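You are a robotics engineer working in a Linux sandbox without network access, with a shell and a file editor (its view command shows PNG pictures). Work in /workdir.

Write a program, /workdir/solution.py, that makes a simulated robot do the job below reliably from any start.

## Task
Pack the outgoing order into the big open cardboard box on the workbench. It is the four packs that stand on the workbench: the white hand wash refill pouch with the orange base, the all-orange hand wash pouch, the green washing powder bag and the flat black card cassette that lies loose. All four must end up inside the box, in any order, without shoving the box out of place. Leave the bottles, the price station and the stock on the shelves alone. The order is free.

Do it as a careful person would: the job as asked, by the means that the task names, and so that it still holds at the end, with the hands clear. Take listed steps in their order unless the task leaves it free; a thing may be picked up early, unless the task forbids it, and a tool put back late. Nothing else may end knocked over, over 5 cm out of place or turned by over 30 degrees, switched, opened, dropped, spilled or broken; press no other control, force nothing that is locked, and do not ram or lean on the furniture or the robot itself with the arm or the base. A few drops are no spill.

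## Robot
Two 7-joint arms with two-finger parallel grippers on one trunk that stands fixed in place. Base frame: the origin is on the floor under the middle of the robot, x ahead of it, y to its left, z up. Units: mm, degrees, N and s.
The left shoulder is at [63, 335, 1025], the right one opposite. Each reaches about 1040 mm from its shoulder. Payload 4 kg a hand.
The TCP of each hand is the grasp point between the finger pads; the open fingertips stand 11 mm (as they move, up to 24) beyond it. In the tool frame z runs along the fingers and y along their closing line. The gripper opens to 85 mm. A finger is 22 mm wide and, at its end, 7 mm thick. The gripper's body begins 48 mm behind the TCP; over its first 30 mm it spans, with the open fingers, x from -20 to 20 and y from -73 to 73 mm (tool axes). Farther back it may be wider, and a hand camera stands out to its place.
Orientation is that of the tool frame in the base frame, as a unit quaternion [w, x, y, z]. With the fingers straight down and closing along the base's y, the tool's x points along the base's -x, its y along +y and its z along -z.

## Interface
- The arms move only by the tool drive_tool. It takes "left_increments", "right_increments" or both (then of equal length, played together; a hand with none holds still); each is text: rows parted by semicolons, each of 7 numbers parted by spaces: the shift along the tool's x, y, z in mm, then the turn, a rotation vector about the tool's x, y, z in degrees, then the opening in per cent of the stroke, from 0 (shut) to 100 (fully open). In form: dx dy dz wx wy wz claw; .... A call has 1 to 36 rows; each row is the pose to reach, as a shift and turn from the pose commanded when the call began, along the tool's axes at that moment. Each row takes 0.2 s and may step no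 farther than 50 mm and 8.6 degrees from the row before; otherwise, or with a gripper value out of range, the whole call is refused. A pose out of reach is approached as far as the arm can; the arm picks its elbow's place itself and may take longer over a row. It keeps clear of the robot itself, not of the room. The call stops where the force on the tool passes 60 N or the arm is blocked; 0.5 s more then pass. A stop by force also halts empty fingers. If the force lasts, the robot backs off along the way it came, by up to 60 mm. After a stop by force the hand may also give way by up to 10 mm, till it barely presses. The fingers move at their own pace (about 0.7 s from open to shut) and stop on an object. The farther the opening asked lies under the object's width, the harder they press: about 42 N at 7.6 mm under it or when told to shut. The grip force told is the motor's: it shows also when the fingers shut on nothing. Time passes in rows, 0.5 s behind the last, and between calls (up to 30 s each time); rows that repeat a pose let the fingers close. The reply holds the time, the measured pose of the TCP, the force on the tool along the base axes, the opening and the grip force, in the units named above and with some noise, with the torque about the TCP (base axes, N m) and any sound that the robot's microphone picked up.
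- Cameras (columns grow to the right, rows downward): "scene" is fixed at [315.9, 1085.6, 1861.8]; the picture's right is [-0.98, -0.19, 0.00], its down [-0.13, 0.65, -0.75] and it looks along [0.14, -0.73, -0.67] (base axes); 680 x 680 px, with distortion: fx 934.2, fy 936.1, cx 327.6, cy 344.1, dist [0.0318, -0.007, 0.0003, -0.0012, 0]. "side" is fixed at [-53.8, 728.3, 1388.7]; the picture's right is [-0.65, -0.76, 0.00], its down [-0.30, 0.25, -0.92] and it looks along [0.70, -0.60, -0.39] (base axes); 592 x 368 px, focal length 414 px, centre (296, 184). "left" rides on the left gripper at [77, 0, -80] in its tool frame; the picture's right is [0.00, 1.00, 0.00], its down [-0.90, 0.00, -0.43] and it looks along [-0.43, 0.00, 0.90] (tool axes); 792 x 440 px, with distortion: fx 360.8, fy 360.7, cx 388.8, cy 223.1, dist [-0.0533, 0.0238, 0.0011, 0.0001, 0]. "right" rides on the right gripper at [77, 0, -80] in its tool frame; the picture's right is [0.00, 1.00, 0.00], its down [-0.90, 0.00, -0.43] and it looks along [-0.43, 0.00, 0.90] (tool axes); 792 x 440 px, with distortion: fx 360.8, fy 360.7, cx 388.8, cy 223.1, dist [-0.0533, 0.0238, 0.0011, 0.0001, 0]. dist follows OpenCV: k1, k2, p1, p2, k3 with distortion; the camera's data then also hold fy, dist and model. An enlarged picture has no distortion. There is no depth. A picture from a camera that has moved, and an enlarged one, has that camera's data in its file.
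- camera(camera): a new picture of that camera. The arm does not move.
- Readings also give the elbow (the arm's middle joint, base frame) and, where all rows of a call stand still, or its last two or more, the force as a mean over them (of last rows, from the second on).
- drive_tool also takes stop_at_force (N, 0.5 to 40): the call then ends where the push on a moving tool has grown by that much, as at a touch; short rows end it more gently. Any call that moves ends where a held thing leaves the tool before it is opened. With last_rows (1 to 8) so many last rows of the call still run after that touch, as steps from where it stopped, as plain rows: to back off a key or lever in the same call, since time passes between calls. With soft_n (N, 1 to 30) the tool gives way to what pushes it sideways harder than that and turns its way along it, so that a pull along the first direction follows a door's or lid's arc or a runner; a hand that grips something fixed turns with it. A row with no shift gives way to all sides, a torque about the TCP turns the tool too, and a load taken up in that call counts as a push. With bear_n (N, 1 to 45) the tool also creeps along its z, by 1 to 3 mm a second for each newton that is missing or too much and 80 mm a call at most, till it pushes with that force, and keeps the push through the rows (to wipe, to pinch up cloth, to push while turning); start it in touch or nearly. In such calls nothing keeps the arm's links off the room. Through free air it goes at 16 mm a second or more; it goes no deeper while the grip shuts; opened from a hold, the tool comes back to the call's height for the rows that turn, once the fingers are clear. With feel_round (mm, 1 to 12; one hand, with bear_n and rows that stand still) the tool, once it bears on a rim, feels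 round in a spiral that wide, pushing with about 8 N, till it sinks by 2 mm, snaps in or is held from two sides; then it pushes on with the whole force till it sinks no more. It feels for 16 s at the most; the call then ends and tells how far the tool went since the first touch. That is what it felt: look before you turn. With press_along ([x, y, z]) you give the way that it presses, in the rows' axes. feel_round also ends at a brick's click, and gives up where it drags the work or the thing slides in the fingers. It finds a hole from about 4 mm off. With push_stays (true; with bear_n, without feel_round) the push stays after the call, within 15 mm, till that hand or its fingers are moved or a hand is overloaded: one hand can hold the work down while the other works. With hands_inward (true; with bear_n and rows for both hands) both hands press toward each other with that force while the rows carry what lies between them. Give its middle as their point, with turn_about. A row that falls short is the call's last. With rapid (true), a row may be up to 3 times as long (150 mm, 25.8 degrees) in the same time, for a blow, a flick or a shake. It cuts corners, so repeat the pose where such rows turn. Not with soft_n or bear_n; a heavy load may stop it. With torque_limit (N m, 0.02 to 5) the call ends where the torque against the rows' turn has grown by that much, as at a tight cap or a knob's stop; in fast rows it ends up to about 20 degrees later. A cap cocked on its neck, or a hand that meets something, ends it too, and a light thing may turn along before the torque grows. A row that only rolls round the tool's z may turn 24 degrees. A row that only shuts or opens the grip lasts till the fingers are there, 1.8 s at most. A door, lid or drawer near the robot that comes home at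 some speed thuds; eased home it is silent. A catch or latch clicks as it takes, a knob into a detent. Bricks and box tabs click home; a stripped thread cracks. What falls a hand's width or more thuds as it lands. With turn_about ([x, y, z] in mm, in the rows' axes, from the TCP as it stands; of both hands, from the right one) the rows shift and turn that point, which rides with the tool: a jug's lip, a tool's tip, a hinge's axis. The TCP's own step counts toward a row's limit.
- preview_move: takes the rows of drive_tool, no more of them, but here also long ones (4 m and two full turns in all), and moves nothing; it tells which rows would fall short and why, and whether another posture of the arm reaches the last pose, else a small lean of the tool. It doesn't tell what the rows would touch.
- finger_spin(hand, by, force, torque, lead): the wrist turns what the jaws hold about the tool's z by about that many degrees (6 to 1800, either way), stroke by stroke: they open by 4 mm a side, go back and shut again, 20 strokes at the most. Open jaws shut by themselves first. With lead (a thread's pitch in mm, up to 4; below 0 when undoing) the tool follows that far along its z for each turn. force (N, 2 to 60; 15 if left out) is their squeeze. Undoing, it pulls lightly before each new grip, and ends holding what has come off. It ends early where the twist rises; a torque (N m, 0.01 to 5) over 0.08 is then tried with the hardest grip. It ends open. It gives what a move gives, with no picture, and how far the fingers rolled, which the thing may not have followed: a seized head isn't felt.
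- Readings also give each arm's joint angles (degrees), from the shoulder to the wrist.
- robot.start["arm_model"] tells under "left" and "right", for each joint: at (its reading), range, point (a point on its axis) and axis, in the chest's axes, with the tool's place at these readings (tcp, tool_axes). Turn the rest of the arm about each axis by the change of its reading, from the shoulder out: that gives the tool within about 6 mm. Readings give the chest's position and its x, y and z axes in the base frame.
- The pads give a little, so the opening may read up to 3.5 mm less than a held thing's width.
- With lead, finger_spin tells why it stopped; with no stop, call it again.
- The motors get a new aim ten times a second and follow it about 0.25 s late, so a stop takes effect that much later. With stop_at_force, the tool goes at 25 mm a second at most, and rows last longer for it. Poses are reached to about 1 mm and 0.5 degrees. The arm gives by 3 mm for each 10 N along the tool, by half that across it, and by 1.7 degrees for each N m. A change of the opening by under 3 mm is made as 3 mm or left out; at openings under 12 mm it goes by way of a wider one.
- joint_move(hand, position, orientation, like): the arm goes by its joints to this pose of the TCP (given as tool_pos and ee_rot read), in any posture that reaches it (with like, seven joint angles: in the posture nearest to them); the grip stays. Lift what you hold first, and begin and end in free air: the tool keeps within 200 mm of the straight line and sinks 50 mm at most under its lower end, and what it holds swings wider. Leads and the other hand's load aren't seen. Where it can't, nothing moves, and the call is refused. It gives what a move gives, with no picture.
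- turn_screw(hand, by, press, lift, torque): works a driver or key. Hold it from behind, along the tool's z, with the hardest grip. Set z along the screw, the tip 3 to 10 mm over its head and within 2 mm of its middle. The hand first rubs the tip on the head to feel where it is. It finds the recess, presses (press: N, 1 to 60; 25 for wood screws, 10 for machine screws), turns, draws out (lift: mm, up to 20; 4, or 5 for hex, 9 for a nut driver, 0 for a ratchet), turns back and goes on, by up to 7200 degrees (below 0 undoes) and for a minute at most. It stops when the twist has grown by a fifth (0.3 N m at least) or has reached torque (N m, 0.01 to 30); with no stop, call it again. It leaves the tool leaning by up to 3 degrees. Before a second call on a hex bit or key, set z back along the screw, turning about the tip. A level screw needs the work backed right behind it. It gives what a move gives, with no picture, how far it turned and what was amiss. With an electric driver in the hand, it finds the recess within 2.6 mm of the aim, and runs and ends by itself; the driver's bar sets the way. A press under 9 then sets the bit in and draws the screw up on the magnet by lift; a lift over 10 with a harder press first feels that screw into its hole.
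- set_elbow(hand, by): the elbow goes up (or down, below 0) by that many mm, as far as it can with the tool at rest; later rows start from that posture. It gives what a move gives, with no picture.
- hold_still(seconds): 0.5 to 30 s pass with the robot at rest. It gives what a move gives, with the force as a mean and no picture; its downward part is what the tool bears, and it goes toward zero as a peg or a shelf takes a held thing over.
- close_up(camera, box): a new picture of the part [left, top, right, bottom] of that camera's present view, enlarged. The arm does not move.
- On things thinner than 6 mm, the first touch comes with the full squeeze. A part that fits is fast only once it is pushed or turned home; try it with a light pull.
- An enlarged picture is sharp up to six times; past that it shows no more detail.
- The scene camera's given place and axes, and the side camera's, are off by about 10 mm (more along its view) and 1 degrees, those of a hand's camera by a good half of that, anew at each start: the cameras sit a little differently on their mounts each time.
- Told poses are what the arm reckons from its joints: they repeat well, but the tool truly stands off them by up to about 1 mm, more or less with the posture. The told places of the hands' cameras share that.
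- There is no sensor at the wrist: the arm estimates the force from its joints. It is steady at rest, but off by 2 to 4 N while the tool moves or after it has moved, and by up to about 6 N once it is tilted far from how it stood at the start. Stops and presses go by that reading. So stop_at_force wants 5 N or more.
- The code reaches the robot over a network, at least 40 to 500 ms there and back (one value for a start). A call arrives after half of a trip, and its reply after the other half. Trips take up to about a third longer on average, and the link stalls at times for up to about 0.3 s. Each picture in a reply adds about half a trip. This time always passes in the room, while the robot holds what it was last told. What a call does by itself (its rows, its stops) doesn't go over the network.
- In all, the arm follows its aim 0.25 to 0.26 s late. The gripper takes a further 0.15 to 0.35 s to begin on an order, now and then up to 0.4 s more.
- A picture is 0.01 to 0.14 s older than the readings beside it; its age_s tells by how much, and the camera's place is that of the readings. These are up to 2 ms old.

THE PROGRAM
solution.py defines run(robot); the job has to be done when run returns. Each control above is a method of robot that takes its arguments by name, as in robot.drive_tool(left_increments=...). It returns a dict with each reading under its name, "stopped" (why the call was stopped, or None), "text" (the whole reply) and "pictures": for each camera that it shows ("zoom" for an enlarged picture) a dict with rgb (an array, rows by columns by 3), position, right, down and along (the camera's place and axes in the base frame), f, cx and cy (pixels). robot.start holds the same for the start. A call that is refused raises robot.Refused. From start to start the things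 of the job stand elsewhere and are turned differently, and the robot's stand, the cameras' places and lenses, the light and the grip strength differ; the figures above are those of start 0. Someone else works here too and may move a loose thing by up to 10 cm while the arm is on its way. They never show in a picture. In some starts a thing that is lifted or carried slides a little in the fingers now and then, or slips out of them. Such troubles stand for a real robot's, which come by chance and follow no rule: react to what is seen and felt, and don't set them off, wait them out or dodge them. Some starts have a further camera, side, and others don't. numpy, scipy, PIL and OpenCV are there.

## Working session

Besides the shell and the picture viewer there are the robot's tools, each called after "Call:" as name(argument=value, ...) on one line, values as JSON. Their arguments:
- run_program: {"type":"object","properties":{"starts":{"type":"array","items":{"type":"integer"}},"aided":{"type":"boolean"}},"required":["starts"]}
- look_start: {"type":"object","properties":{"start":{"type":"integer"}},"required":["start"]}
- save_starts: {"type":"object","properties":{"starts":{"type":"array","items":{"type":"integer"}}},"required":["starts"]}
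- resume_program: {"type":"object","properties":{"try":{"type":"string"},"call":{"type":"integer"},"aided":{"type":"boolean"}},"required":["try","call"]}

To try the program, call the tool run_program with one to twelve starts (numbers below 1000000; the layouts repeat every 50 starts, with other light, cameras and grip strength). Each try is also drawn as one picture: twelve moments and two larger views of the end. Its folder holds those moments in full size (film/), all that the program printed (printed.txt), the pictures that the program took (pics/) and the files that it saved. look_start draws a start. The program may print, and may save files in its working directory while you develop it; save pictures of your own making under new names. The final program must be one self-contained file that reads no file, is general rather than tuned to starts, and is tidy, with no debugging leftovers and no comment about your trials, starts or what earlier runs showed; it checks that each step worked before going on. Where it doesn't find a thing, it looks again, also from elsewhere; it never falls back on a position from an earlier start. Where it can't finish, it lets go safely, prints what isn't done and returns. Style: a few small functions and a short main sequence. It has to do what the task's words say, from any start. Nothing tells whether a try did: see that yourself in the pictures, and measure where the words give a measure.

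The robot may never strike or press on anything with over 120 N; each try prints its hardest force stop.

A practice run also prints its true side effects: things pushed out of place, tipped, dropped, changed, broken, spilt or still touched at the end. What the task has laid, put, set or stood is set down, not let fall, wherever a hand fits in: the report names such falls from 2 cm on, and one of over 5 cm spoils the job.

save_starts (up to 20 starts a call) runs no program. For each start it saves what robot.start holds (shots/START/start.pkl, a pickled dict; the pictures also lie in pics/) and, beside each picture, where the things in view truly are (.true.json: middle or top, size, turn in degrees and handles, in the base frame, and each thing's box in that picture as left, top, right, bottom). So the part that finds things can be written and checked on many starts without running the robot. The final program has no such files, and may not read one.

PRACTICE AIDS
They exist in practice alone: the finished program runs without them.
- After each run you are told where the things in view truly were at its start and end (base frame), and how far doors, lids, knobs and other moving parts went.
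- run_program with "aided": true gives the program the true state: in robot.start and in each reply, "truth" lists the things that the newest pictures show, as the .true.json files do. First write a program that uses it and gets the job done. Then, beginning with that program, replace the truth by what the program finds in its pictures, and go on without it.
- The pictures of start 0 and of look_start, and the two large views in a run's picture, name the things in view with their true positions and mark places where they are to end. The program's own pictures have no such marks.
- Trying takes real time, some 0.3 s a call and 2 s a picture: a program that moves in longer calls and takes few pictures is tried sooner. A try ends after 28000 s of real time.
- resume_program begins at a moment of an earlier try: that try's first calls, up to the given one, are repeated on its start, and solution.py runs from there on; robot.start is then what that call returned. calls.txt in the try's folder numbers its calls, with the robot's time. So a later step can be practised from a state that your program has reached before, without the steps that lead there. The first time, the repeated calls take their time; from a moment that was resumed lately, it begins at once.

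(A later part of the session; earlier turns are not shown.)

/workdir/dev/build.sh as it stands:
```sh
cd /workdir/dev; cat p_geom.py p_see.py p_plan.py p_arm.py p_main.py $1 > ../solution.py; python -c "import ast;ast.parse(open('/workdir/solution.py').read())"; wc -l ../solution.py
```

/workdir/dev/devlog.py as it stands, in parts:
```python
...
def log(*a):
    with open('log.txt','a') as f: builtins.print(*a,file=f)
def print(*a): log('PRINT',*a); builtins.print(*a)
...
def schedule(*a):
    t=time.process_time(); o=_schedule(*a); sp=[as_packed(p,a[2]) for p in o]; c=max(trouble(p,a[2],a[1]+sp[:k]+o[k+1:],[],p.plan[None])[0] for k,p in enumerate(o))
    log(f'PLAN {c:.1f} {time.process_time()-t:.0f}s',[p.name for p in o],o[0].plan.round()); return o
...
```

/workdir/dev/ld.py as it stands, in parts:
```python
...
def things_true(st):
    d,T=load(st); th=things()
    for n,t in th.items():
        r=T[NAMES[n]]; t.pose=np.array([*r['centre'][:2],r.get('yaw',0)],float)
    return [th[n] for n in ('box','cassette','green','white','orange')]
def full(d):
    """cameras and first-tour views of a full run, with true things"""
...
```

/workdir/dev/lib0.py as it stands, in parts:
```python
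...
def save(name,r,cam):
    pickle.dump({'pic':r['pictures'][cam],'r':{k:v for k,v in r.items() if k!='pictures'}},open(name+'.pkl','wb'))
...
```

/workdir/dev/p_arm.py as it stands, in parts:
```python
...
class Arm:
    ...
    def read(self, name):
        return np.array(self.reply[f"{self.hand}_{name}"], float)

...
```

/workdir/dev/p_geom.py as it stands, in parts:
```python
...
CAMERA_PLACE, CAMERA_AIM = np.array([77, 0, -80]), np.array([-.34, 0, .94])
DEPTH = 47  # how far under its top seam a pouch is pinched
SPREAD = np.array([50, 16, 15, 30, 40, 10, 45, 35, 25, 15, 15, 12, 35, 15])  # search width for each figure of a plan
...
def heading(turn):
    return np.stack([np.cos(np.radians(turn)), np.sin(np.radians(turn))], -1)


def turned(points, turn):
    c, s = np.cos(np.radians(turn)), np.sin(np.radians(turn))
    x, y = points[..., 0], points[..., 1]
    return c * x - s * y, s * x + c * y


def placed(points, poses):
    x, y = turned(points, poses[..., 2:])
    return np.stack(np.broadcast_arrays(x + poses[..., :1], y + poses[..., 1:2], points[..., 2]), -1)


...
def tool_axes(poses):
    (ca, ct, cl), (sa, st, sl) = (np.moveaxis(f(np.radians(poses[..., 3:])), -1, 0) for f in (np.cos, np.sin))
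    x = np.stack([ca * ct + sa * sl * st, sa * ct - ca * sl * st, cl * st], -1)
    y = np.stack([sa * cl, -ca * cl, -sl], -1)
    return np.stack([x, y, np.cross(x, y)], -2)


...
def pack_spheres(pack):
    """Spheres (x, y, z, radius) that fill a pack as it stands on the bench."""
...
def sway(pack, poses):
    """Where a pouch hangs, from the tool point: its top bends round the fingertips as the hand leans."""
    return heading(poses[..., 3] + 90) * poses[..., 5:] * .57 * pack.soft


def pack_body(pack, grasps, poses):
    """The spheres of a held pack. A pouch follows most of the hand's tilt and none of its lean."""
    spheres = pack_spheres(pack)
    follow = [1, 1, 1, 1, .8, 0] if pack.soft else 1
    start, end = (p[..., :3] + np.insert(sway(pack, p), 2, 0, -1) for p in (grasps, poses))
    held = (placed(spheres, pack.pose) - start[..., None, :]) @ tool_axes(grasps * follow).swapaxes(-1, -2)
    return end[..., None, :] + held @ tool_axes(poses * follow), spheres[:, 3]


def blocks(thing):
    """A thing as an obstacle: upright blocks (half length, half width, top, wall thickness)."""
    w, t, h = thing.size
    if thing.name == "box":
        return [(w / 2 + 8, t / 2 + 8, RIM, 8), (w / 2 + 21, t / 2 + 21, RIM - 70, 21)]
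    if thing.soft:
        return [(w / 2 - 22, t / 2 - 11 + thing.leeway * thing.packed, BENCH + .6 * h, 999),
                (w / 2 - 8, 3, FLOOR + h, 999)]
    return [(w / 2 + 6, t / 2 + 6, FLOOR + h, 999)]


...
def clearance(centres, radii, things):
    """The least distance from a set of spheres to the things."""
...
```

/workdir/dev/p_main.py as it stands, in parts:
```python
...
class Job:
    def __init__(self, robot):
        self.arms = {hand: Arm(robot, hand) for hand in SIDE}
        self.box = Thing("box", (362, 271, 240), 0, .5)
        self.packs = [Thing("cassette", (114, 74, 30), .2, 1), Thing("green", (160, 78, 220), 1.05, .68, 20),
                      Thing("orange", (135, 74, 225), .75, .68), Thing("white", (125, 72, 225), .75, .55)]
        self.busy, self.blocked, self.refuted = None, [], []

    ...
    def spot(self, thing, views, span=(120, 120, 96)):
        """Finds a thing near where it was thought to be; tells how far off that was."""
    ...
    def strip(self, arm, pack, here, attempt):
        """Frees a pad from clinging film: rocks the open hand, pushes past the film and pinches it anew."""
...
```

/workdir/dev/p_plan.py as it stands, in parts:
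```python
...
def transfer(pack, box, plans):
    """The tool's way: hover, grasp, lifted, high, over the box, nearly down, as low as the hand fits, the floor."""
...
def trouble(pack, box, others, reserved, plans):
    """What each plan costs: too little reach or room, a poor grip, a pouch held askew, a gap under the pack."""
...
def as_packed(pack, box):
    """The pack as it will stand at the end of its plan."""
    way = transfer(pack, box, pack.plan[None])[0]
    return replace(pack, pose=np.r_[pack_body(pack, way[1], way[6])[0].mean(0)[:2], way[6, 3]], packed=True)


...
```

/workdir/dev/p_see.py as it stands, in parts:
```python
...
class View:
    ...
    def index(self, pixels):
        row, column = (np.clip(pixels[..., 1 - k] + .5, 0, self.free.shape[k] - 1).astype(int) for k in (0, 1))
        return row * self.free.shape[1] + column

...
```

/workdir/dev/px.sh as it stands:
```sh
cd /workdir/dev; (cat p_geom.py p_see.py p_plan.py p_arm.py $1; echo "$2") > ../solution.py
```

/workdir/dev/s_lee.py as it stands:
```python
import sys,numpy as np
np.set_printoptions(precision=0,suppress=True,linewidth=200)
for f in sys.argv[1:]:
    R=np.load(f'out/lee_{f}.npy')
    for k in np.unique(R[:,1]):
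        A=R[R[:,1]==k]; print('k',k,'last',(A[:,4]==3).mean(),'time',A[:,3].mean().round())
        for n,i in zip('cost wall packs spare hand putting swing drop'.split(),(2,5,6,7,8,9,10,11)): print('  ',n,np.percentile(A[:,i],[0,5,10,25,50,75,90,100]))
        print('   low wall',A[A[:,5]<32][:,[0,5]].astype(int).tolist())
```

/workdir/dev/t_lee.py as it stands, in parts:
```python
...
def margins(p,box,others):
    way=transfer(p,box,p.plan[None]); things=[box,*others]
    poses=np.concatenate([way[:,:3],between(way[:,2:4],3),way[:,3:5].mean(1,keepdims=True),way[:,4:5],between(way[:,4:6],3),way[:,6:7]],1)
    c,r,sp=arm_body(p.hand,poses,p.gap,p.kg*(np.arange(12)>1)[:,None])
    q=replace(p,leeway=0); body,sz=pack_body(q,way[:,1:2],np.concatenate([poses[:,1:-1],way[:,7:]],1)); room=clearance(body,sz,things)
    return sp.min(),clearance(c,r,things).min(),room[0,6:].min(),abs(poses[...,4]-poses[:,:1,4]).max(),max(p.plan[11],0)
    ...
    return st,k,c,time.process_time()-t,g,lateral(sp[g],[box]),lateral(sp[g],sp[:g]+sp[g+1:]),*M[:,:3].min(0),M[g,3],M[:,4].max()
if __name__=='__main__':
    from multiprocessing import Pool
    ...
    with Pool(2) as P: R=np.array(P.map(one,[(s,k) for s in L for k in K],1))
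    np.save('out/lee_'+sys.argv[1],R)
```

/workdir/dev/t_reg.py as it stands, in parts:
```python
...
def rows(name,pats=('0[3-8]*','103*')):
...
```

View /workdir/dev/out/a.png

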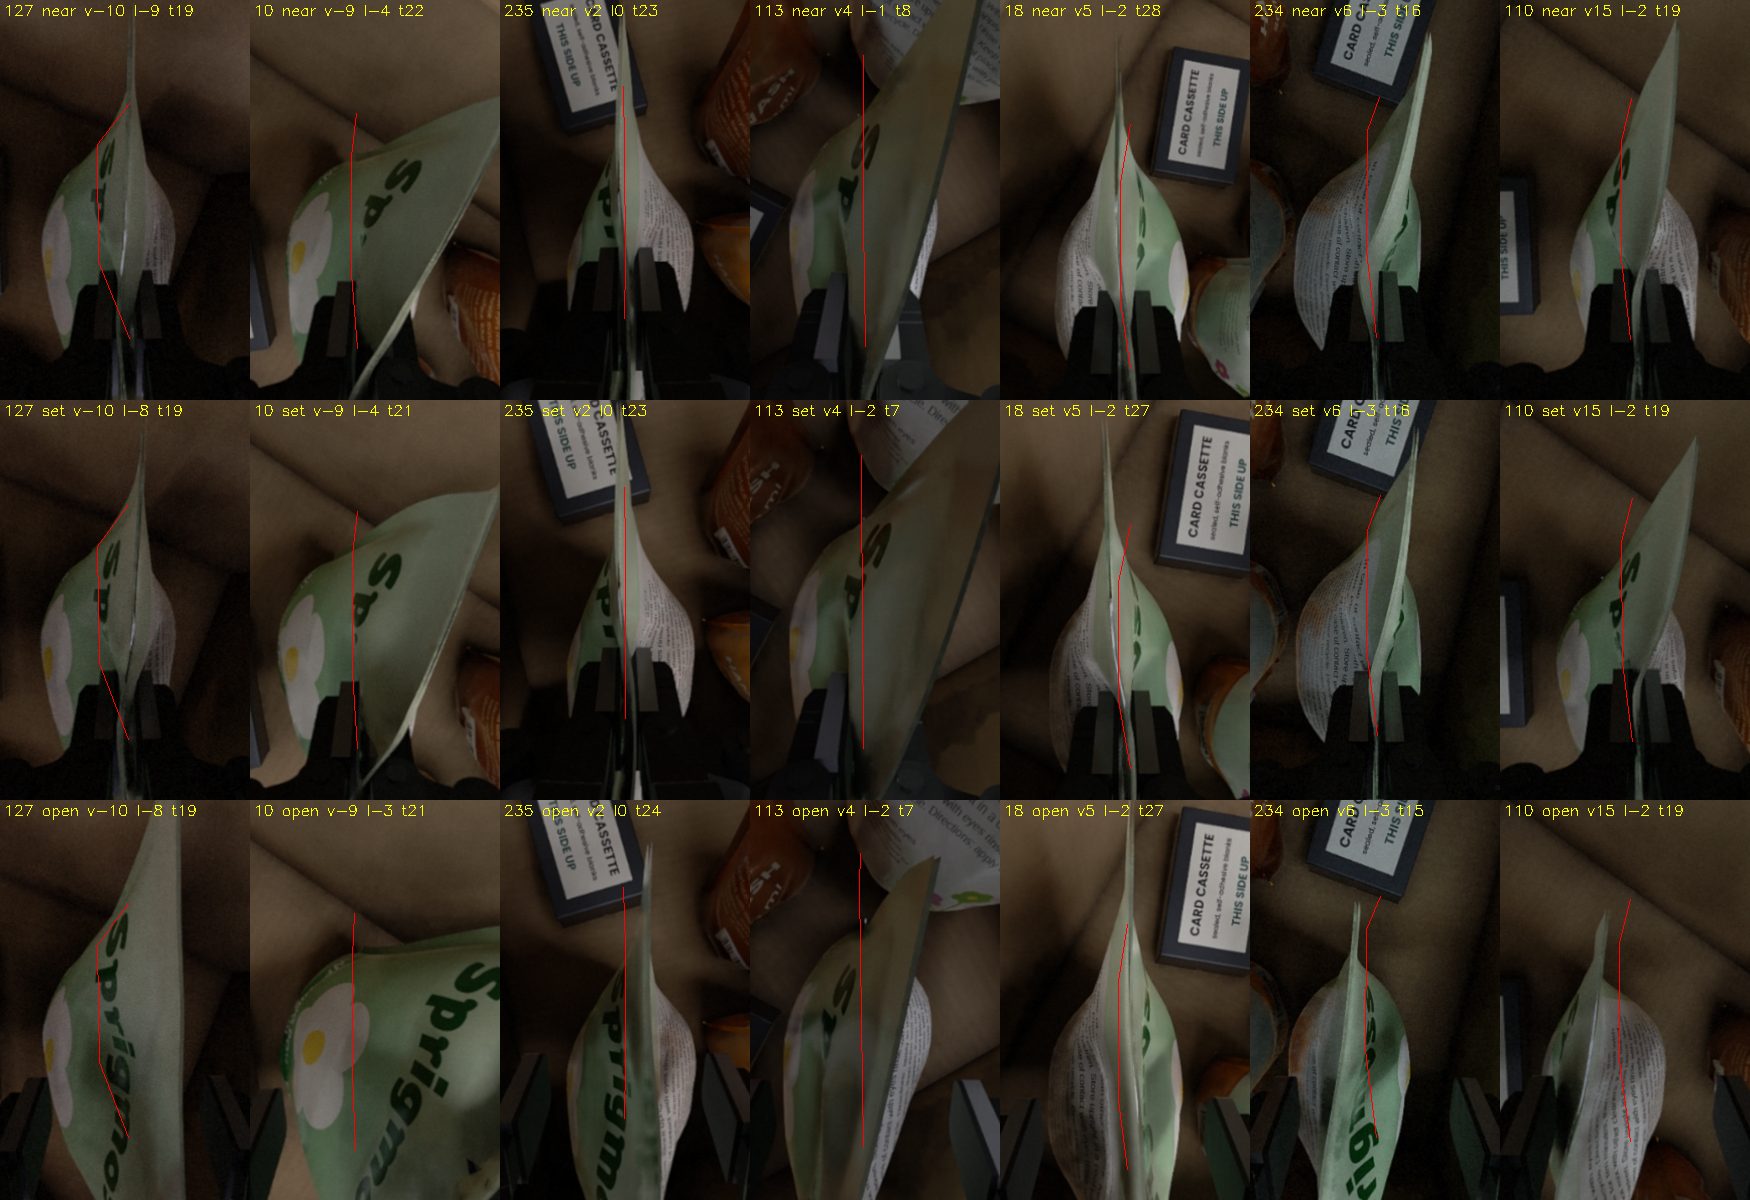

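```bash
cd /workdir/dev; cat > t_wall3.py <<'E'
import re,glob,sys
from ld import *
def nums(s): return np.array(re.findall(r'-?\d+\.?\d*|nan',s),float)
R=[]
for d in sorted(sum([glob.glob('/workdir/runs/'+p) for p in sys.argv[1:]],[])):
    try: L=open(d+'/log.txt').read().split('\n')
    except: continue
    cur=[]
    for l in L:
        s=l.strip()
        if s.startswith('WAY'): cur=[]
        elif s.startswith(('lower','let_go')):
            p=nums(re.search(r' [lr] (\[[^\]]*\])',l)[1]); m=re.search(r'uvz=(\[[^\]]*\]) box=(\[[^\]]*\])(\S+)',l)
            if m: cur.append((s.split()[0],p,nums(m[1]),np.r_[nums(m[2]),float(m[3])]))
        elif s.startswith('LET_GO') and 'cassette' not in s and len(cur)>5 and cur[0][0]=='lower':
            lo=[x for x in cur if x[0]=='lower'][-1]; lg=[x for x in cur if x[0]=='let_go']; p=lo[1]; b=lo[3]; name=s.split()[1]
            v=np.median([x[2][1] for x in lg[1:5]]); c=p[:2]+np.r_[turned(np.array([lo[2][0],0]),p[3])]
            t=np.radians(np.arange(0,360,10)); e=np.c_[(72 if name=='green' else 60)*np.cos(t),38*np.sin(t)]
            def gap(off):
                w=c+np.c_[turned(e+[0,off],p[3])]; uu,vv=turned(w-b[:2],-b[2]); return min(181-abs(uu).max(),135.5-abs(vv).max())
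            side=[next((o for o in range(0,150) if gap(sg*o)<0),150) for sg in(1,-1)]
            R.append((name,min(side),side[0],side[1],gap(0),v,lg[-1][1][2]+lg[-1][2][2],len(lg),p[2],p[4],p[5],d.split('/')[-1]))
for name in('green','orange','white'):
    Q=sorted(r for r in R if r[0]==name); print(name,len(Q),'side',np.percentile([r[1] for r in Q],[0,10,25,50,75,90]).round(),'snags',sum(r[7]>7 for r in Q))
    for r in Q:
        if r[6]<868 or (name=='green' and abs(r[5])>19): print('  side %3d (+%3d -%3d) gap %3.0f v %3.0f endz %3.0f n %2d z %3.0f tilt %3.0f lean %3.0f %s'%r[1:])
E
python t_wall3.py '0[3-8]*' '103*' '106*'
```

```text
green 101 side [ 0. 23. 30. 41. 54. 73.] snags 9
  side  20 (+ 20 - 26) gap  15 v  22 endz 874 n 20 z 967 tilt  34 lean   2 061_start74
  side  22 (+ 22 -150) gap  19 v  26 endz 859 n  7 z 950 tilt  18 lean   4 083_start47
  side  24 (+ 24 -150) gap  20 v -23 endz 875 n 13 z 966 tilt  36 lean  -8 083_start158
  side  27 (+ 27 -150) gap  26 v  20 endz 875 n  6 z 970 tilt  38 lean   7 051_start35
  side  30 (+ 30 -150) gap  28 v -29 endz 875 n  7 z 958 tilt  39 lean   6 085_start235
  side  30 (+150 - 30) gap  26 v -22 endz 874 n  7 z 951 tilt  12 lean   0 103_start42
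  side  31 (+ 31 -150) gap  28 v  25 endz 875 n  7 z 967 tilt  19 lean   2 085_start234
  side  37 (+ 37 -150) gap  36 v  20 endz 813 n  7 z 947 tilt  14 lean   5 103_start10
  side  38 (+ 38 -106) gap  29 v -36 endz 874 n  7 z 962 tilt  31 lean   1 058_start36
  side  38 (+ 43 - 38) gap  23 v  39 endz 875 n  7 z 949 tilt  12 lean   2 069_start127
  side  40 (+ 40 -150) gap  33 v  26 endz 875 n  7 z 950 tilt  11 lean  -1 062_start110
  side  41 (+ 41 -150) gap  18 v  22 endz 823 n 19 z 969 tilt  31 lean   2 103_start18
  side  42 (+ 42 - 49) gap  31 v  22 endz 875 n  7 z 946 tilt   8 lean   2 066_start113
  side  44 (+ 44 -150) gap  43 v  20 endz 875 n  7 z 949 tilt  14 lean   0 103_start47
  side  52 (+140 - 52) gap  28 v -20 endz 875 n 19 z 950 tilt  21 lean  -4 106_start10
  side  77 (+ 77 - 81) gap  31 v -24 endz 875 n  8 z 956 tilt  28 lean -31 047_start22
  side  85 (+150 - 85) gap  52 v  22 endz 875 n 18 z 956 tilt  11 lean   0 052_start23
  side 106 (+150 -106) gap  54 v -24 endz 875 n  7 z 962 tilt  12 lean   2 068_start123
orange 99 side [ 9. 17. 26. 32. 40. 53.] snags 5
  side  30 (+ 30 -150) gap  30 v   4 endz 866 n  7 z 965 tilt  44 lean   0 068_start168
  side  58 (+150 - 58) gap  49 v   0 endz 864 n  7 z 946 tilt  13 lean  -0 062_start110
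white 100 side [ 0. 14. 24. 35. 46. 57.] snags 8
  side  57 (+150 - 57) gap  44 v -26 endz 864 n  7 z 961 tilt  31 lean  -9 058_start39
  side  62 (+ 62 - 65) gap  24 v   6 endz 813 n  6 z 960 tilt  20 lean   1 054_start32
```

```bash
cd /workdir/dev; cat > t_reg2.py <<'E'
from t_reg import *
from scipy.optimize import least_squares
import cv2
im=np.full((420,1500,3),255,np.uint8)
for k,name in enumerate(('green','orange','white')):
    R=rows(name,('0[3-8]*','103*','106*')); A=np.array([r[1:] for r in R]); A=A[abs(A[:,14])<45]; y=A[:,14]
    for cols in([0,3],[0,2,3],[0,1,2,3],[0,3,8],[0,2,3,8]):
        f=lambda b:b[0]*np.tanh(A[:,cols]@b[1:]/b[0])
        b=least_squares(lambda b:f(b)-y,np.r_[20,np.zeros(len(cols))+.1],loss='soft_l1',f_scale=6).x; r=y-f(b)
        print(name,len(y),cols,b,'sd',y.std().round(1),'resid',r.std().round(1),'|r| pct',np.percentile(abs(r),[50,75,90,95,100]).round(),'|y|',np.percentile(abs(y),[50,75,90,95,100]).round())
    x=A[:,3]-.8*A[:,0]; cv2.line(im,(k*500+250,0),(k*500+250,420),(0,0,0)); cv2.line(im,(k*500+10,210),(k*500+490,210),(0,0,0))
    for a,b,w in zip(x,y,A[:,5]): cv2.circle(im,(int(k*500+250+a*9),int(210-b*5)),4,(0,0,255) if w>3 else (255,0,0),-1)
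cv2.imwrite('out/a.png',im)
E
python t_reg2.py
```

```text
green 81 [0, 3] [ 9.36 -2.09  1.78] sd 13.1 resid 10.9 |r| pct [ 6. 11. 16. 18. 48.] |y| [ 8. 16. 22. 26. 39.]
green 81 [0, 2, 3] [ 8.37 -2.18 -5.83 10.12] sd 13.1 resid 10.9 |r| pct [ 6. 11. 17. 18. 47.] |y| [ 8. 16. 22. 26. 39.]
green 81 [0, 1, 2, 3] [ 8.87 -0.81 -1.11 -0.34  3.15] sd 13.1 resid 10.8 |r| pct [ 6. 10. 16. 18. 48.] |y| [ 8. 16. 22. 26. 39.]
green 81 [0, 3, 8] [ 9.6  -1.88  1.72  0.63] sd 13.1 resid 10.9 |r| pct [ 6. 11. 15. 19. 48.] |y| [ 8. 16. 22. 26. 39.]
green 81 [0, 2, 3, 8] [ 7.98 -3.69 -6.25 40.53  8.22] sd 13.1 resid 10.6 |r| pct [ 5. 11. 16. 18. 37.] |y| [ 8. 16. 22. 26. 39.]
orange 79 [0, 3] [15380.34    -0.62     0.73] sd 8.0 resid 6.9 |r| pct [ 4.  7. 11. 14. 21.] |y| [ 5.  8. 12. 15. 33.]
orange 79 [0, 2, 3] [12820.41    -0.47    -0.27     1.  ] sd 8.0 resid 6.6 |r| pct [ 4.  7. 11. 12. 21.] |y| [ 5.  8. 12. 15. 33.]
orange 79 [0, 1, 2, 3] [15359.87     0.06    -0.3     -0.27     0.96] sd 8.0 resid 6.5 |r| pct [ 4.  7. 11. 12. 19.] |y| [ 5.  8. 12. 15. 33.]
orange 79 [0, 3, 8] [15380.53    -0.6      0.73     0.1 ] sd 8.0 resid 6.9 |r| pct [ 4.  7. 11. 14. 21.] |y| [ 5.  8. 12. 15. 33.]
orange 79 [0, 2, 3, 8] [12820.57    -0.45    -0.28     1.       0.1 ] sd 8.0 resid 6.6 |r| pct [ 4.  7. 11. 12. 21.] |y| [ 5.  8. 12. 15. 33.]
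white 80 [0, 3] [ 3.15 -0.23  0.68] sd 10.7 resid 10.5 |r| pct [ 7. 12. 17. 22. 27.] |y| [ 6. 13. 17. 23. 27.]
white 80 [0, 2, 3] [ 2.34  0.15 -2.29  8.01] sd 10.7 resid 10.5 |r| pct [ 5. 12. 19. 23. 29.] |y| [ 6. 13. 17. 23. 27.]
white 80 [0, 1, 2, 3] [ 2.79  2.76 -1.55 -1.2   4.15] sd 10.7 resid 10.5 |r| pct [ 6. 11. 19. 23. 30.] |y| [ 6. 13. 17. 23. 27.]
white 80 [0, 3, 8] [ 4.98 -2.42  6.53  9.76] sd 10.7 resid 9.7 |r| pct [ 5.  9. 18. 21. 32.] |y| [ 6. 13. 17. 23. 27.]
white 80 [0, 2, 3, 8] [  4.98 -47.89 -23.77 110.64 177.78] sd 10.7 resid 9.7 |r| pct [ 5.  9. 18. 21. 32.] |y| [ 6. 13. 17. 23. 27.]
```

View /workdir/dev/out/a.png

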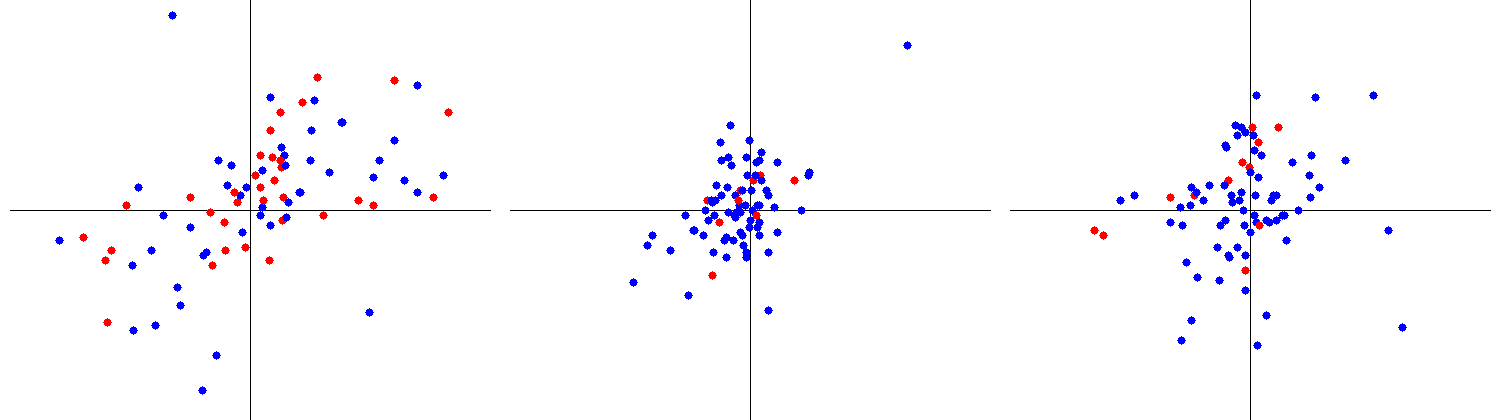

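```bash
cd /workdir/dev; cat t_snag.py | head -40; python - <<'E'
from t_reg import *
for name in('green','orange','white'):
    R=rows(name,('0[3-8]*','103*','106*')); A=np.array([r[1:] for r in R]); s=A[:,16]>8
    print(name,len(A),s.sum())
    for r in R:
        if r[-1]>8: print(f'   {r[0]:14s}',' '.join(f'{x:5.1f}' for x in r[1:]))
    for n,c in(('w0',4),('w1',5),('tilt',6),('tilt1',7)): print('  ',n,np.percentile(A[~s,c],[10,25,50,75,90]))
E
```

```text
import re,glob,os
for l in sorted(glob.glob('/workdir/runs/0[012]*/log.txt')):
    txt=open(l).read()
    for blk in txt.split('== ')[1:]:
        name=blk.split()[0]
        if name=='cassette': continue
        L=blk.split('\n'); out=[]; 
        for i,x in enumerate(L):
            m=re.match(r'(shut|high|over|near|down|let go)\s.*?p=\[([^\]]*)\].*F=\[([^\]]*)\] w=([\d.]+) gf=([\d.]+)',x)
            if m:
                p=list(map(float,m[2].split())); F=list(map(float,m[3].split()))
                t=re.search(r"'top_z': ([\d.]+)",L[i+1]) if L[i+1].startswith('    ') else None
                if m[1]=='shut': out.append(f"z{p[2]:.0f} t{p[4]:3.0f} l{p[5]:3.0f} gf{float(m[5]):3.0f} w{m[4]}")
                elif m[1]=='let go': out.append(f"F{F[2]:.0f}")
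                elif m[1]=='down': out.append(f"dn{p[2]:.0f}/{F[2]:.0f}")
                else: out.append(f"w{m[4]}"+(f"/{float(t[1])-p[2]:.0f}" if t else ''))
        m=re.search(r"  IN  \[([^\]]*)\] \{'centre': \[([^\]]*)\]",blk)
        if m:
            a=list(map(float,m[1].split())); b=list(map(float,m[2].split(',')))
            out.append(f"off {b[0]-a[0]:.0f},{b[1]-a[1]:.0f} z{b[2]:.0f}")
        if out: print(l.split('/')[3],name[:5],' '.join(out))
green 81 6
   054_start27     13.5  18.0   1.1  -0.2   5.1   1.5  12.7   8.8  -1.7   6.0   3.0   2.0   1.0 -12.0  -8.0 875.5  12.0
   061_start74     -5.8  -1.2   1.5   2.5   2.7   2.3  34.5  34.1  -3.0  -2.0   1.0   1.0   0.0  15.0  22.0 874.5  20.0
   067_start114   -17.3 -26.9   0.2  -0.1   9.6   6.9  15.7  13.7  -0.4 -12.0   4.0   4.0   7.0  -1.0   1.0 874.2  26.0
   083_start158     3.1   8.4  -8.1  -8.0   3.6   1.6  26.7  36.4  -2.6   6.0  -4.0   1.0  -2.0 -13.0 -23.0 874.9  13.0
   103_start18     -0.5   0.1   2.6   1.9   2.8   1.5  30.5  31.0  -1.5   1.0   2.0   2.0   2.0  17.0  22.5 823.4  19.0
   106_start10    -21.4 -29.5  -7.2  -3.8   4.3   2.0  19.3  21.4   3.0 -15.0  -3.0  -2.0   0.0 -11.0 -20.5 874.9  19.0
   w0 [ 3.02  4.55  6.6   8.   10.7 ]
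   w1 [1.5  1.6  2.1  4.9  6.68]
   tilt [11.84 14.25 19.6  25.85 30.92]
   tilt1 [11.44 13.   19.6  32.95 41.82]
orange 79 4
   057_start22      3.6   5.7   8.6   2.5   2.7   1.5  28.3  22.7  -0.0   7.0  11.0   0.0   1.0 -14.0  -9.5 878.2  12.0
   058_start36      0.3  -1.2  10.7   1.0   1.6   1.6  24.7  17.4  -2.6  -2.0   6.0   1.0   0.0  10.0   9.5 876.5  13.0
   061_start89      0.6   0.6  16.2   2.5   1.5   2.0  18.6  14.4  -0.7  -1.0  11.0   1.0   4.0  -9.0 -20.0 878.4  13.0
   085_start222    -2.5 -14.4  16.7  15.5   2.9   1.6  26.3  29.5  -4.2  -9.0   7.0   4.0  10.0  32.0  33.0 877.3  13.0
   w0 [1.5 1.6 2.1 3.1 4.1]
   w1 [1.5 1.5 1.7 2.  3.5]
   tilt [ 7.24 11.85 21.9  32.9  35.72]
   tilt1 [ 6.8  10.7  19.5  36.4  44.32]
white 80 4
   054_start34    -15.3 -26.9  11.2   3.1   2.4   2.4  20.2  21.6   2.1  -7.0  11.0   6.0  10.0  -2.0  -4.0 877.4  13.0
   069_start127     0.7   0.5   6.9  -0.4   2.0   1.7  17.2  17.1  -0.6  -6.0   0.0  -5.0  -1.0  11.0  16.5 877.3  19.0
   083_start47     -1.7  -2.1  18.6   0.5   1.7   1.7  11.8  14.4  -4.7   0.0   9.0  -1.0  -1.0  -2.0  -2.0 877.1  14.0
   085_start231    -1.7  -6.0  -2.6   0.5   2.7   2.0  20.7  18.8   2.2   1.0   3.0   6.0   6.0  -9.0 -21.0 877.2  13.0
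   w0 [1.5  1.68 2.35 2.88 3.6 ]
   w1 [1.5  1.5  1.6  2.3  3.35]
   tilt [14.15 17.15 24.15 31.55 36.55]
   tilt1 [12.5  16.45 25.95 38.3  41.45]
```

```bash
cd /workdir/dev; mkdir -p bak7; cp p_*.py bak7/; python - <<'E'
s=open('p_geom.py').read()
old=s[s.index('def pack_body'):s.index('def blocks')]
new='''def pack_body(pack, grasps, poses):
    """The spheres of a held pack. A pouch follows most of the hand's tilt; a change of lean only kicks its base out."""
    spheres = pack_spheres(pack)
    follow = [1, 1, 1, 1, .8, 0] if pack.soft else 1
    start, end = (p[..., :3] + np.insert(sway(pack, p), 2, 0, -1) for p in (grasps, poses))
    end[..., :2] += heading(poses[..., 3] + 90) * np.tanh((poses - grasps)[..., 5:] / 5) * KICK * pack.leeway
    held = (placed(spheres, pack.pose) - start[..., None, :]) @ tool_axes(grasps * follow).swapaxes(-1, -2)
    return end[..., None, :] + held @ tool_axes(poses * follow), spheres[:, 3]


'''
s=s.replace(old,new).replace("DEPTH = 47 ","KICK = .6\nDEPTH = 47 ")
open('p_geom.py','w').write(s)
E
cat > t_lee2.py <<'E'
import sys,time
import ld
from ld import *
from t_lee import margins
def sides(spot,things):
    t=np.radians(np.arange(0,360,10)); e=np.c_[72*np.cos(t),39*np.sin(t),0*t+790]
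    return np.array([next((o for o in range(0,100) if clearance(placed(e+[0,s*o,0],spot.pose),0,things)<0),100) for s in(1,-1)])
def one(a):
    st,(k,kick)=a; ld.KICK=kick; T=things_true(st); box=T[0]; T[2].leeway=k; t=time.process_time(); o=schedule(T[1:],[],box)
    sp=[as_packed(p,box) for p in o]; c=max(trouble(p,box,sp[:k]+o[k+1:],[],p.plan[None])[0] for k,p in enumerate(o))
    sp=[as_packed(replace(p,leeway=0),box) for p in o]
    g=[p.name for p in o].index('green'); M=np.array([margins(p,box,sp[:k]+o[k+1:]) for k,p in enumerate(o)])
    w=transfer(o[g],box,o[g].plan[None])[0]; x=w[6,5]-w[1,5]; bound=18+11*np.tanh(np.array([x,-x])/5)
    return st,k+kick,c,time.process_time()-t,g,(sides(sp[g],[box])-bound).min(),(sides(sp[g],sp[:g]+sp[g+1:])-bound).min(),*M[:,:3].min(0),M[g,3],M[:,4].max()
if __name__=='__main__':
    from multiprocessing import Pool
    K=[(int(k.split('.')[0]),float('.'+k.split('.')[1])) for k in sys.argv[1].split(',')]; L=list(map(int,sys.argv[2:])) or range(50)
    with Pool(2) as P: R=np.array(P.map(one,[(s,k) for s in L for k in K],1))
    np.save('out/lee_'+sys.argv[1]+'.npy',R)
E
sed -i 's/A\[:,5\]<32/A[:,5]<12/' s_lee.py; export OMP_NUM_THREADS=1; nohup python t_lee2.py 20.0,22.6 > out/lee.log 2>&1 &
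sleep 575; cat out/lee.log
```

```text
(no output)
```

```bash
cd /workdir/dev; while pgrep -f t_lee2.py >/dev/null; do sleep 5; done; cat out/lee.log; python s_lee.py 20.0,22.6
```

```text
k 20.0 last 1.0 time 14.0
   cost [ 1.  2.  2.  2.  4.  5.  9. 31.]
   wall [ 1.  4.  5. 11. 20. 32. 47. 79.]
   packs [-27.  -6.  -4.   6.  13.  19.  23.  35.]
   spare [ 0.  0.  1.  4.  9. 13. 14. 19.]
   hand [-8.  8.  8. 10. 13. 16. 18. 22.]
   putting [-10.   4.   8.  10.  12.  14.  16.  20.]
   swing [ 1.  3.  4.  7. 10. 12. 14. 17.]
   drop [ 0.  0.  0.  0.  1. 16. 25. 37.]
   low wall [[14, 11], [15, 1], [16, 1], [17, 3], [19, 6], [22, 8], [24, 5], [25, 4], [26, 10], [34, 5], [41, 10], [43, 7], [46, 6], [48, 5], [49, 9]]
k 22.6 last 1.0 time 16.0
   cost [ 1.  2.  2.  2.  3.  6.  9. 31.]
   wall [14. 17. 17. 18. 21. 27. 44. 74.]
   packs [-27.  -6.   3.  10.  15.  18.  20.  29.]
   spare [-0.  0.  0.  3.  8. 13. 14. 17.]
   hand [-9.  8.  8. 10. 13. 18. 21. 23.]
   putting [-10.  -4.   1.   5.  10.  14.  17.  18.]
   swing [ 3.  4.  5.  7.  9. 11. 14. 17.]
   drop [ 0.  0.  0.  0.  2. 17. 29. 38.]
   low wall []
```

```bash
cd /workdir/dev; python - <<'E'
s=open('p_geom.py').read()
old=s[s.index('def pack_body'):s.index('def blocks')]
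new='''def pack_body(pack, grasps, poses):
    """The spheres of a held pack. A pouch follows most of the hand's tilt; a change of lean only kicks its base out."""
    spheres = pack_spheres(pack)
    follow = [1, 1, 1, 1, .8, 0] if pack.soft else 1
    start, end = (p[..., :3] + np.insert(sway(pack, p), 2, 0, -1) for p in (grasps, poses))
    held = (placed(spheres, pack.pose) - start[..., None, :]) @ tool_axes(grasps * follow).swapaxes(-1, -2)
    centres = end[..., None, :] + held @ tool_axes(poses * follow)
    kick = heading(poses[..., 3] + 90) * np.tanh((poses - grasps)[..., 5:] / 5) * KICK * pack.soft
    centres[..., :2] += kick[..., None, :] * abs(spheres[:, 1:2])
    return centres, spheres[:, 3]


'''
s=s.replace(old,new)
open('p_geom.py','w').write(s)
E
export OMP_NUM_THREADS=1; time timeout 575 python t_lee2.py 22.6; python s_lee.py 22.6
```

```text
k 22.6 last 0.98 time 15.0
   cost [ 1.  2.  2.  2.  3.  6. 11. 31.]
   wall [ 7. 12. 16. 18. 22. 25. 35. 72.]
   packs [-28.  -3.   0.   5.  13.  20.  26.  35.]
   spare [-0.  0.  0.  3.  9. 14. 15. 16.]
   hand [-8.  8.  8. 10. 15. 18. 21. 25.]
   putting [-10.   3.   7.  10.  11.  13.  14.  18.]
   swing [ 2.  4.  4.  6.  8. 12. 15. 15.]
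   drop [ 0.  0.  0.  0.  0. 14. 27. 35.]
   low wall [[24, 7]]
real	6m37.149s
user	11m40.500s
sys	1m5.765s
```

```bash
cd /workdir/dev; sed -i 's/1.05, .68, 20),/1.05, .68, 22),/' p_main.py; sed -i '/^KICK = /d; s/\* KICK \* pack.soft/* .6 * pack.soft/' p_geom.py; sh build.sh devlog.py; grep -n KICK p_*.py
```

```text
1006 ../solution.py
```

Call:
run_program(starts=[408,415,422,424,430,438,410], aided=true)

```text
start 408: the program ran to its end; ended at 394 s after 143 calls; force stops 0; side effects: none; picture: runs/107_start408/film.png
truly, at the start (base frame, mm): card cassette middle [442.0, 297.0, 775.0], turned 110.0 degrees; open cardboard box middle [869.0, 80.0, 880.0], turned -97.0 degrees; sandal hand wash pouch middle [482.0, -403.0, 872.0], turned 117.0 degrees; washing powder bag middle [646.0, 460.0, 870.0], turned -68.0 degrees; hand wash refill pouch middle [577.0, -217.0, 872.0], turned 58.0 degrees
truly, at the end (base frame, mm): card cassette middle [935.0, 67.0, 781.0], turned 162.0 degrees; open cardboard box middle [869.0, 80.0, 880.0], turned -97.0 degrees; sandal hand wash pouch middle [806.0, 37.0, 877.0]; washing powder bag middle [858.0, 205.0, 875.0]; hand wash refill pouch middle [834.0, -29.0, 877.0]
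truly, parts that move: price station power key slides from 0 (shut) to 2 (open) mm: -0 at the start, -0 to -0 on the way, -0 at the end; left workbench drawer slides from 0 (shut) to 475 (open) mm: 0 at the start, 0 to 0 on the way, 0 at the end; middle workbench drawer slides from 0 (shut) to 475 (open) mm: 0 at the start, 0 to 0 on the way, 0 at the end; right workbench drawer slides from 0 (shut) to 475 (open) mm: 0 at the start, 0 to 0 on the way, 0 at the end; price station lid turns from 0 (shut) to 92 (open) degrees: -0 at the start, -0 to -0 on the way, -0 at the end; price station print key slides from 0 (shut) to 2 (open) mm: -0 at the start, -0 to -0 on the way, -0 at the end

start 415: the program ran to its end; ended at 425 s after 145 calls; force stops 0; side effects: none; picture: runs/107_start415/film.png
truly, at the start (base frame, mm): card cassette middle [495.0, 476.0, 775.0], turned -98.0 degrees; open cardboard box middle [888.0, 71.0, 880.0], turned -87.0 degrees; sandal hand wash pouch middle [519.0, -214.0, 872.0], turned -121.0 degrees; washing powder bag middle [814.0, 363.0, 870.0], turned -157.0 degrees; hand wash refill pouch middle [728.0, -349.0, 872.0], turned 94.0 degrees
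truly, at the end (base frame, mm): card cassette middle [916.0, 46.0, 781.0], turned 140.0 degrees; open cardboard box middle [883.0, 64.0, 880.0], turned -86.0 degrees; sandal hand wash pouch middle [825.0, -7.0, 877.0]; washing powder bag middle [844.0, 188.0, 875.0]; hand wash refill pouch middle [852.0, -78.0, 877.0]
truly, parts that move: price station power key slides from 0 (shut) to 2 (open) mm: -0 at the start, -0 to -0 on the way, -0 at the end; left workbench drawer slides from 0 (shut) to 475 (open) mm: 0 at the start, 0 to 0 on the way, 0 at the end; middle workbench drawer slides from 0 (shut) to 475 (open) mm: 0 at the start, 0 to 0 on the way, 0 at the end; price station lid turns from 0 (shut) to 92 (open) degrees: -0 at the start, -0 to -0 on the way, -0 at the end; price station print key slides from 0 (shut) to 2 (open) mm: -0 at the start, -0 to -0 on the way, -0 at the end; right workbench drawer slides from 0 (shut) to 475 (open) mm: 0 at the start, 0 to 0 on the way, 0 at the end

start 422: the program ran to its end; ended at 389 s after 144 calls; force stops 0; side effects: none; picture: runs/107_start422/film.png
truly, at the start (base frame, mm): card cassette middle [556.0, 370.0, 775.0], turned 96.0 degrees; open cardboard box middle [863.0, 28.0, 880.0], turned 29.0 degrees; sandal hand wash pouch middle [561.0, -553.0, 872.0], turned 69.0 degrees; washing powder bag middle [698.0, 508.0, 870.0], turned -37.0 degrees; hand wash refill pouch middle [707.0, -329.0, 872.0], turned 124.0 degrees
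truly, at the end (base frame, mm): card cassette middle [887.0, 72.0, 781.0], turned -170.0 degrees; open cardboard box middle [863.0, 28.0, 880.0], turned 29.0 degrees; sandal hand wash pouch middle [874.0, -19.0, 877.0]; washing powder bag middle [711.0, 31.0, 875.0]; hand wash refill pouch middle [812.0, -85.0, 877.0]
truly, parts that move: price station power key slides from 0 (shut) to 2 (open) mm: -0 at the start, -0 to -0 on the way, -0 at the end; price station lid turns from 0 (shut) to 92 (open) degrees: -0 at the start, -0 to -0 on the way, -0 at the end; price station print key slides from 0 (shut) to 2 (open) mm: -0 at the start, -0 to -0 on the way, -0 at the end

start 424: the program ran to its end; ended at 427 s after 168 calls; force stops 0; side effects: none; picture: runs/107_start424/film.png
truly, at the start (base frame, mm): card cassette middle [499.0, 223.0, 775.0], turned -75.0 degrees; open cardboard box middle [912.0, 29.0, 880.0], turned -157.0 degrees; sandal hand wash pouch middle [510.0, -260.0, 872.0], turned -179.0 degrees; washing powder bag middle [706.0, 439.0, 870.0], turned -42.0 degrees; hand wash refill pouch middle [596.0, -384.0, 872.0], turned 134.0 degrees
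truly, at the end (base frame, mm): card cassette middle [945.0, 51.0, 781.0], turned -6.0 degrees; open cardboard box middle [898.0, 38.0, 880.0], turned -157.0 degrees; sandal hand wash pouch middle [797.0, 95.0, 877.0]; washing powder bag middle [788.0, 15.0, 875.0]; hand wash refill pouch middle [823.0, -95.0, 877.0]
truly, parts that move: price station power key slides from 0 (shut) to 2 (open) mm: -0 at the start, -0 to -0 on the way, -0 at the end; left workbench drawer slides from 0 (shut) to 475 (open) mm: 0 at the start, 0 to 0 on the way, 0 at the end; middle workbench drawer slides from 0 (shut) to 475 (open) mm: 0 at the start, 0 to 0 on the way, 0 at the end; price station lid turns from 0 (shut) to 92 (open) degrees: -0 at the start, -0 to -0 on the way, -0 at the end; price station print key slides from 0 (shut) to 2 (open) mm: -0 at the start, -0 to -0 on the way, -0 at the end

start 430: the program ran to its end; ended at 650 s after 215 calls; force stops 0; side effects: none; picture: runs/107_start430/film.png
truly, at the start (base frame, mm): card cassette middle [471.0, 119.0, 775.0], turned -102.0 degrees; open cardboard box middle [858.0, -36.0, 880.0], turned 10.0 degrees; sandal hand wash pouch middle [538.0, -545.0, 872.0], turned 133.0 degrees; washing powder bag middle [704.0, 283.0, 870.0], turned -77.0 degrees; hand wash refill pouch middle [780.0, -465.0, 872.0], turned 8.0 degrees
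truly, at the end (base frame, mm): card cassette middle [909.0, -10.0, 781.0], turned -10.0 degrees; open cardboard box middle [858.0, -36.0, 880.0], turned 10.0 degrees; sandal hand wash pouch middle [872.0, -93.0, 878.0]; washing powder bag middle [732.0, 8.0, 875.0]; hand wash refill pouch middle [749.0, -125.0, 877.0]
truly, parts that move: price station power key slides from 0 (shut) to 2 (open) mm: -0 at the start, -0 to -0 on the way, -0 at the end; price station lid turns from 0 (shut) to 92 (open) degrees: -0 at the start, -0 to -0 on the way, -0 at the end; price station print key slides from 0 (shut) to 2 (open) mm: -0 at the start, -0 to -0 on the way, -0 at the end

start 438: the program ran to its end; ended at 1530 s after 408 calls; force stops 0; side effects: none; picture: runs/107_start438/film.png
truly, at the start (base frame, mm): card cassette middle [520.0, 496.0, 775.0], turned -5.0 degrees; open cardboard box middle [917.0, 77.0, 880.0], turned 75.0 degrees; sandal hand wash pouch middle [524.0, -343.0, 872.0], turned 30.0 degrees; washing powder bag middle [720.0, 556.0, 870.0], turned 97.0 degrees; hand wash refill pouch middle [726.0, -272.0, 872.0], turned -125.0 degrees
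truly, at the end (base frame, mm): card cassette middle [520.0, 496.0, 775.0], turned -5.0 degrees; open cardboard box middle [919.0, 79.0, 880.0], turned 75.0 degrees; sandal hand wash pouch middle [909.0, -31.0, 877.0]; washing powder bag middle [720.0, 556.0, 870.0], turned 97.0 degrees; hand wash refill pouch middle [830.0, 14.0, 877.0]
truly, parts that move: price station power key slides from 0 (shut) to 2 (open) mm: -0 at the start, -0 to -0 on the way, -0 at the end; price station lid turns from 0 (shut) to 92 (open) degrees: -0 at the start, -0 to -0 on the way, -0 at the end; price station print key slides from 0 (shut) to 2 (open) mm: -0 at the start, -0 to -0 on the way, -0 at the end
Not done: the cassette pack is not in the box.
Not done: the green pack is not in the box.

start 410: the program ran to its end; ended at 428 s after 163 calls; force stops 0; side effects: none; picture: runs/107_start410/film.png
truly, at the start (base frame, mm): card cassette middle [548.0, 404.0, 775.0], turned 56.0 degrees; open cardboard box middle [637.0, -50.0, 880.0], turned 47.0 degrees; sandal hand wash pouch middle [519.0, -548.0, 872.0], turned 53.0 degrees; washing powder bag middle [849.0, 420.0, 870.0], turned -89.0 degrees; hand wash refill pouch middle [820.0, -414.0, 872.0], turned 103.0 degrees
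truly, at the end (base frame, mm): card cassette middle [658.0, -81.0, 781.0], turned 2.0 degrees; open cardboard box middle [637.0, -50.0, 880.0], turned 47.0 degrees; sandal hand wash pouch middle [517.0, -93.0, 877.0]; washing powder bag middle [658.0, 79.0, 874.0]; hand wash refill pouch middle [615.0, -186.0, 877.0]
truly, parts that move: left workbench drawer slides from 0 (shut) to 475 (open) mm: 0 at the start, 0 to 0 on the way, 0 at the end; middle workbench drawer slides from 0 (shut) to 475 (open) mm: 0 at the start, 0 to 0 on the way, 0 at the end; price station power key slides from 0 (shut) to 2 (open) mm: -0 at the start, -0 to -0 on the way, -0 at the end; price station lid turns from 0 (shut) to 92 (open) degrees: -0 at the start, -0 to -0 on the way, -0 at the end; price station print key slides from 0 (shut) to 2 (open) mm: -0 at the start, -0 to -0 on the way, -0 at the end; right workbench drawer slides from 0 (shut) to 475 (open) mm: 0 at the start, 0 to 0 on the way, 0 at the end
```

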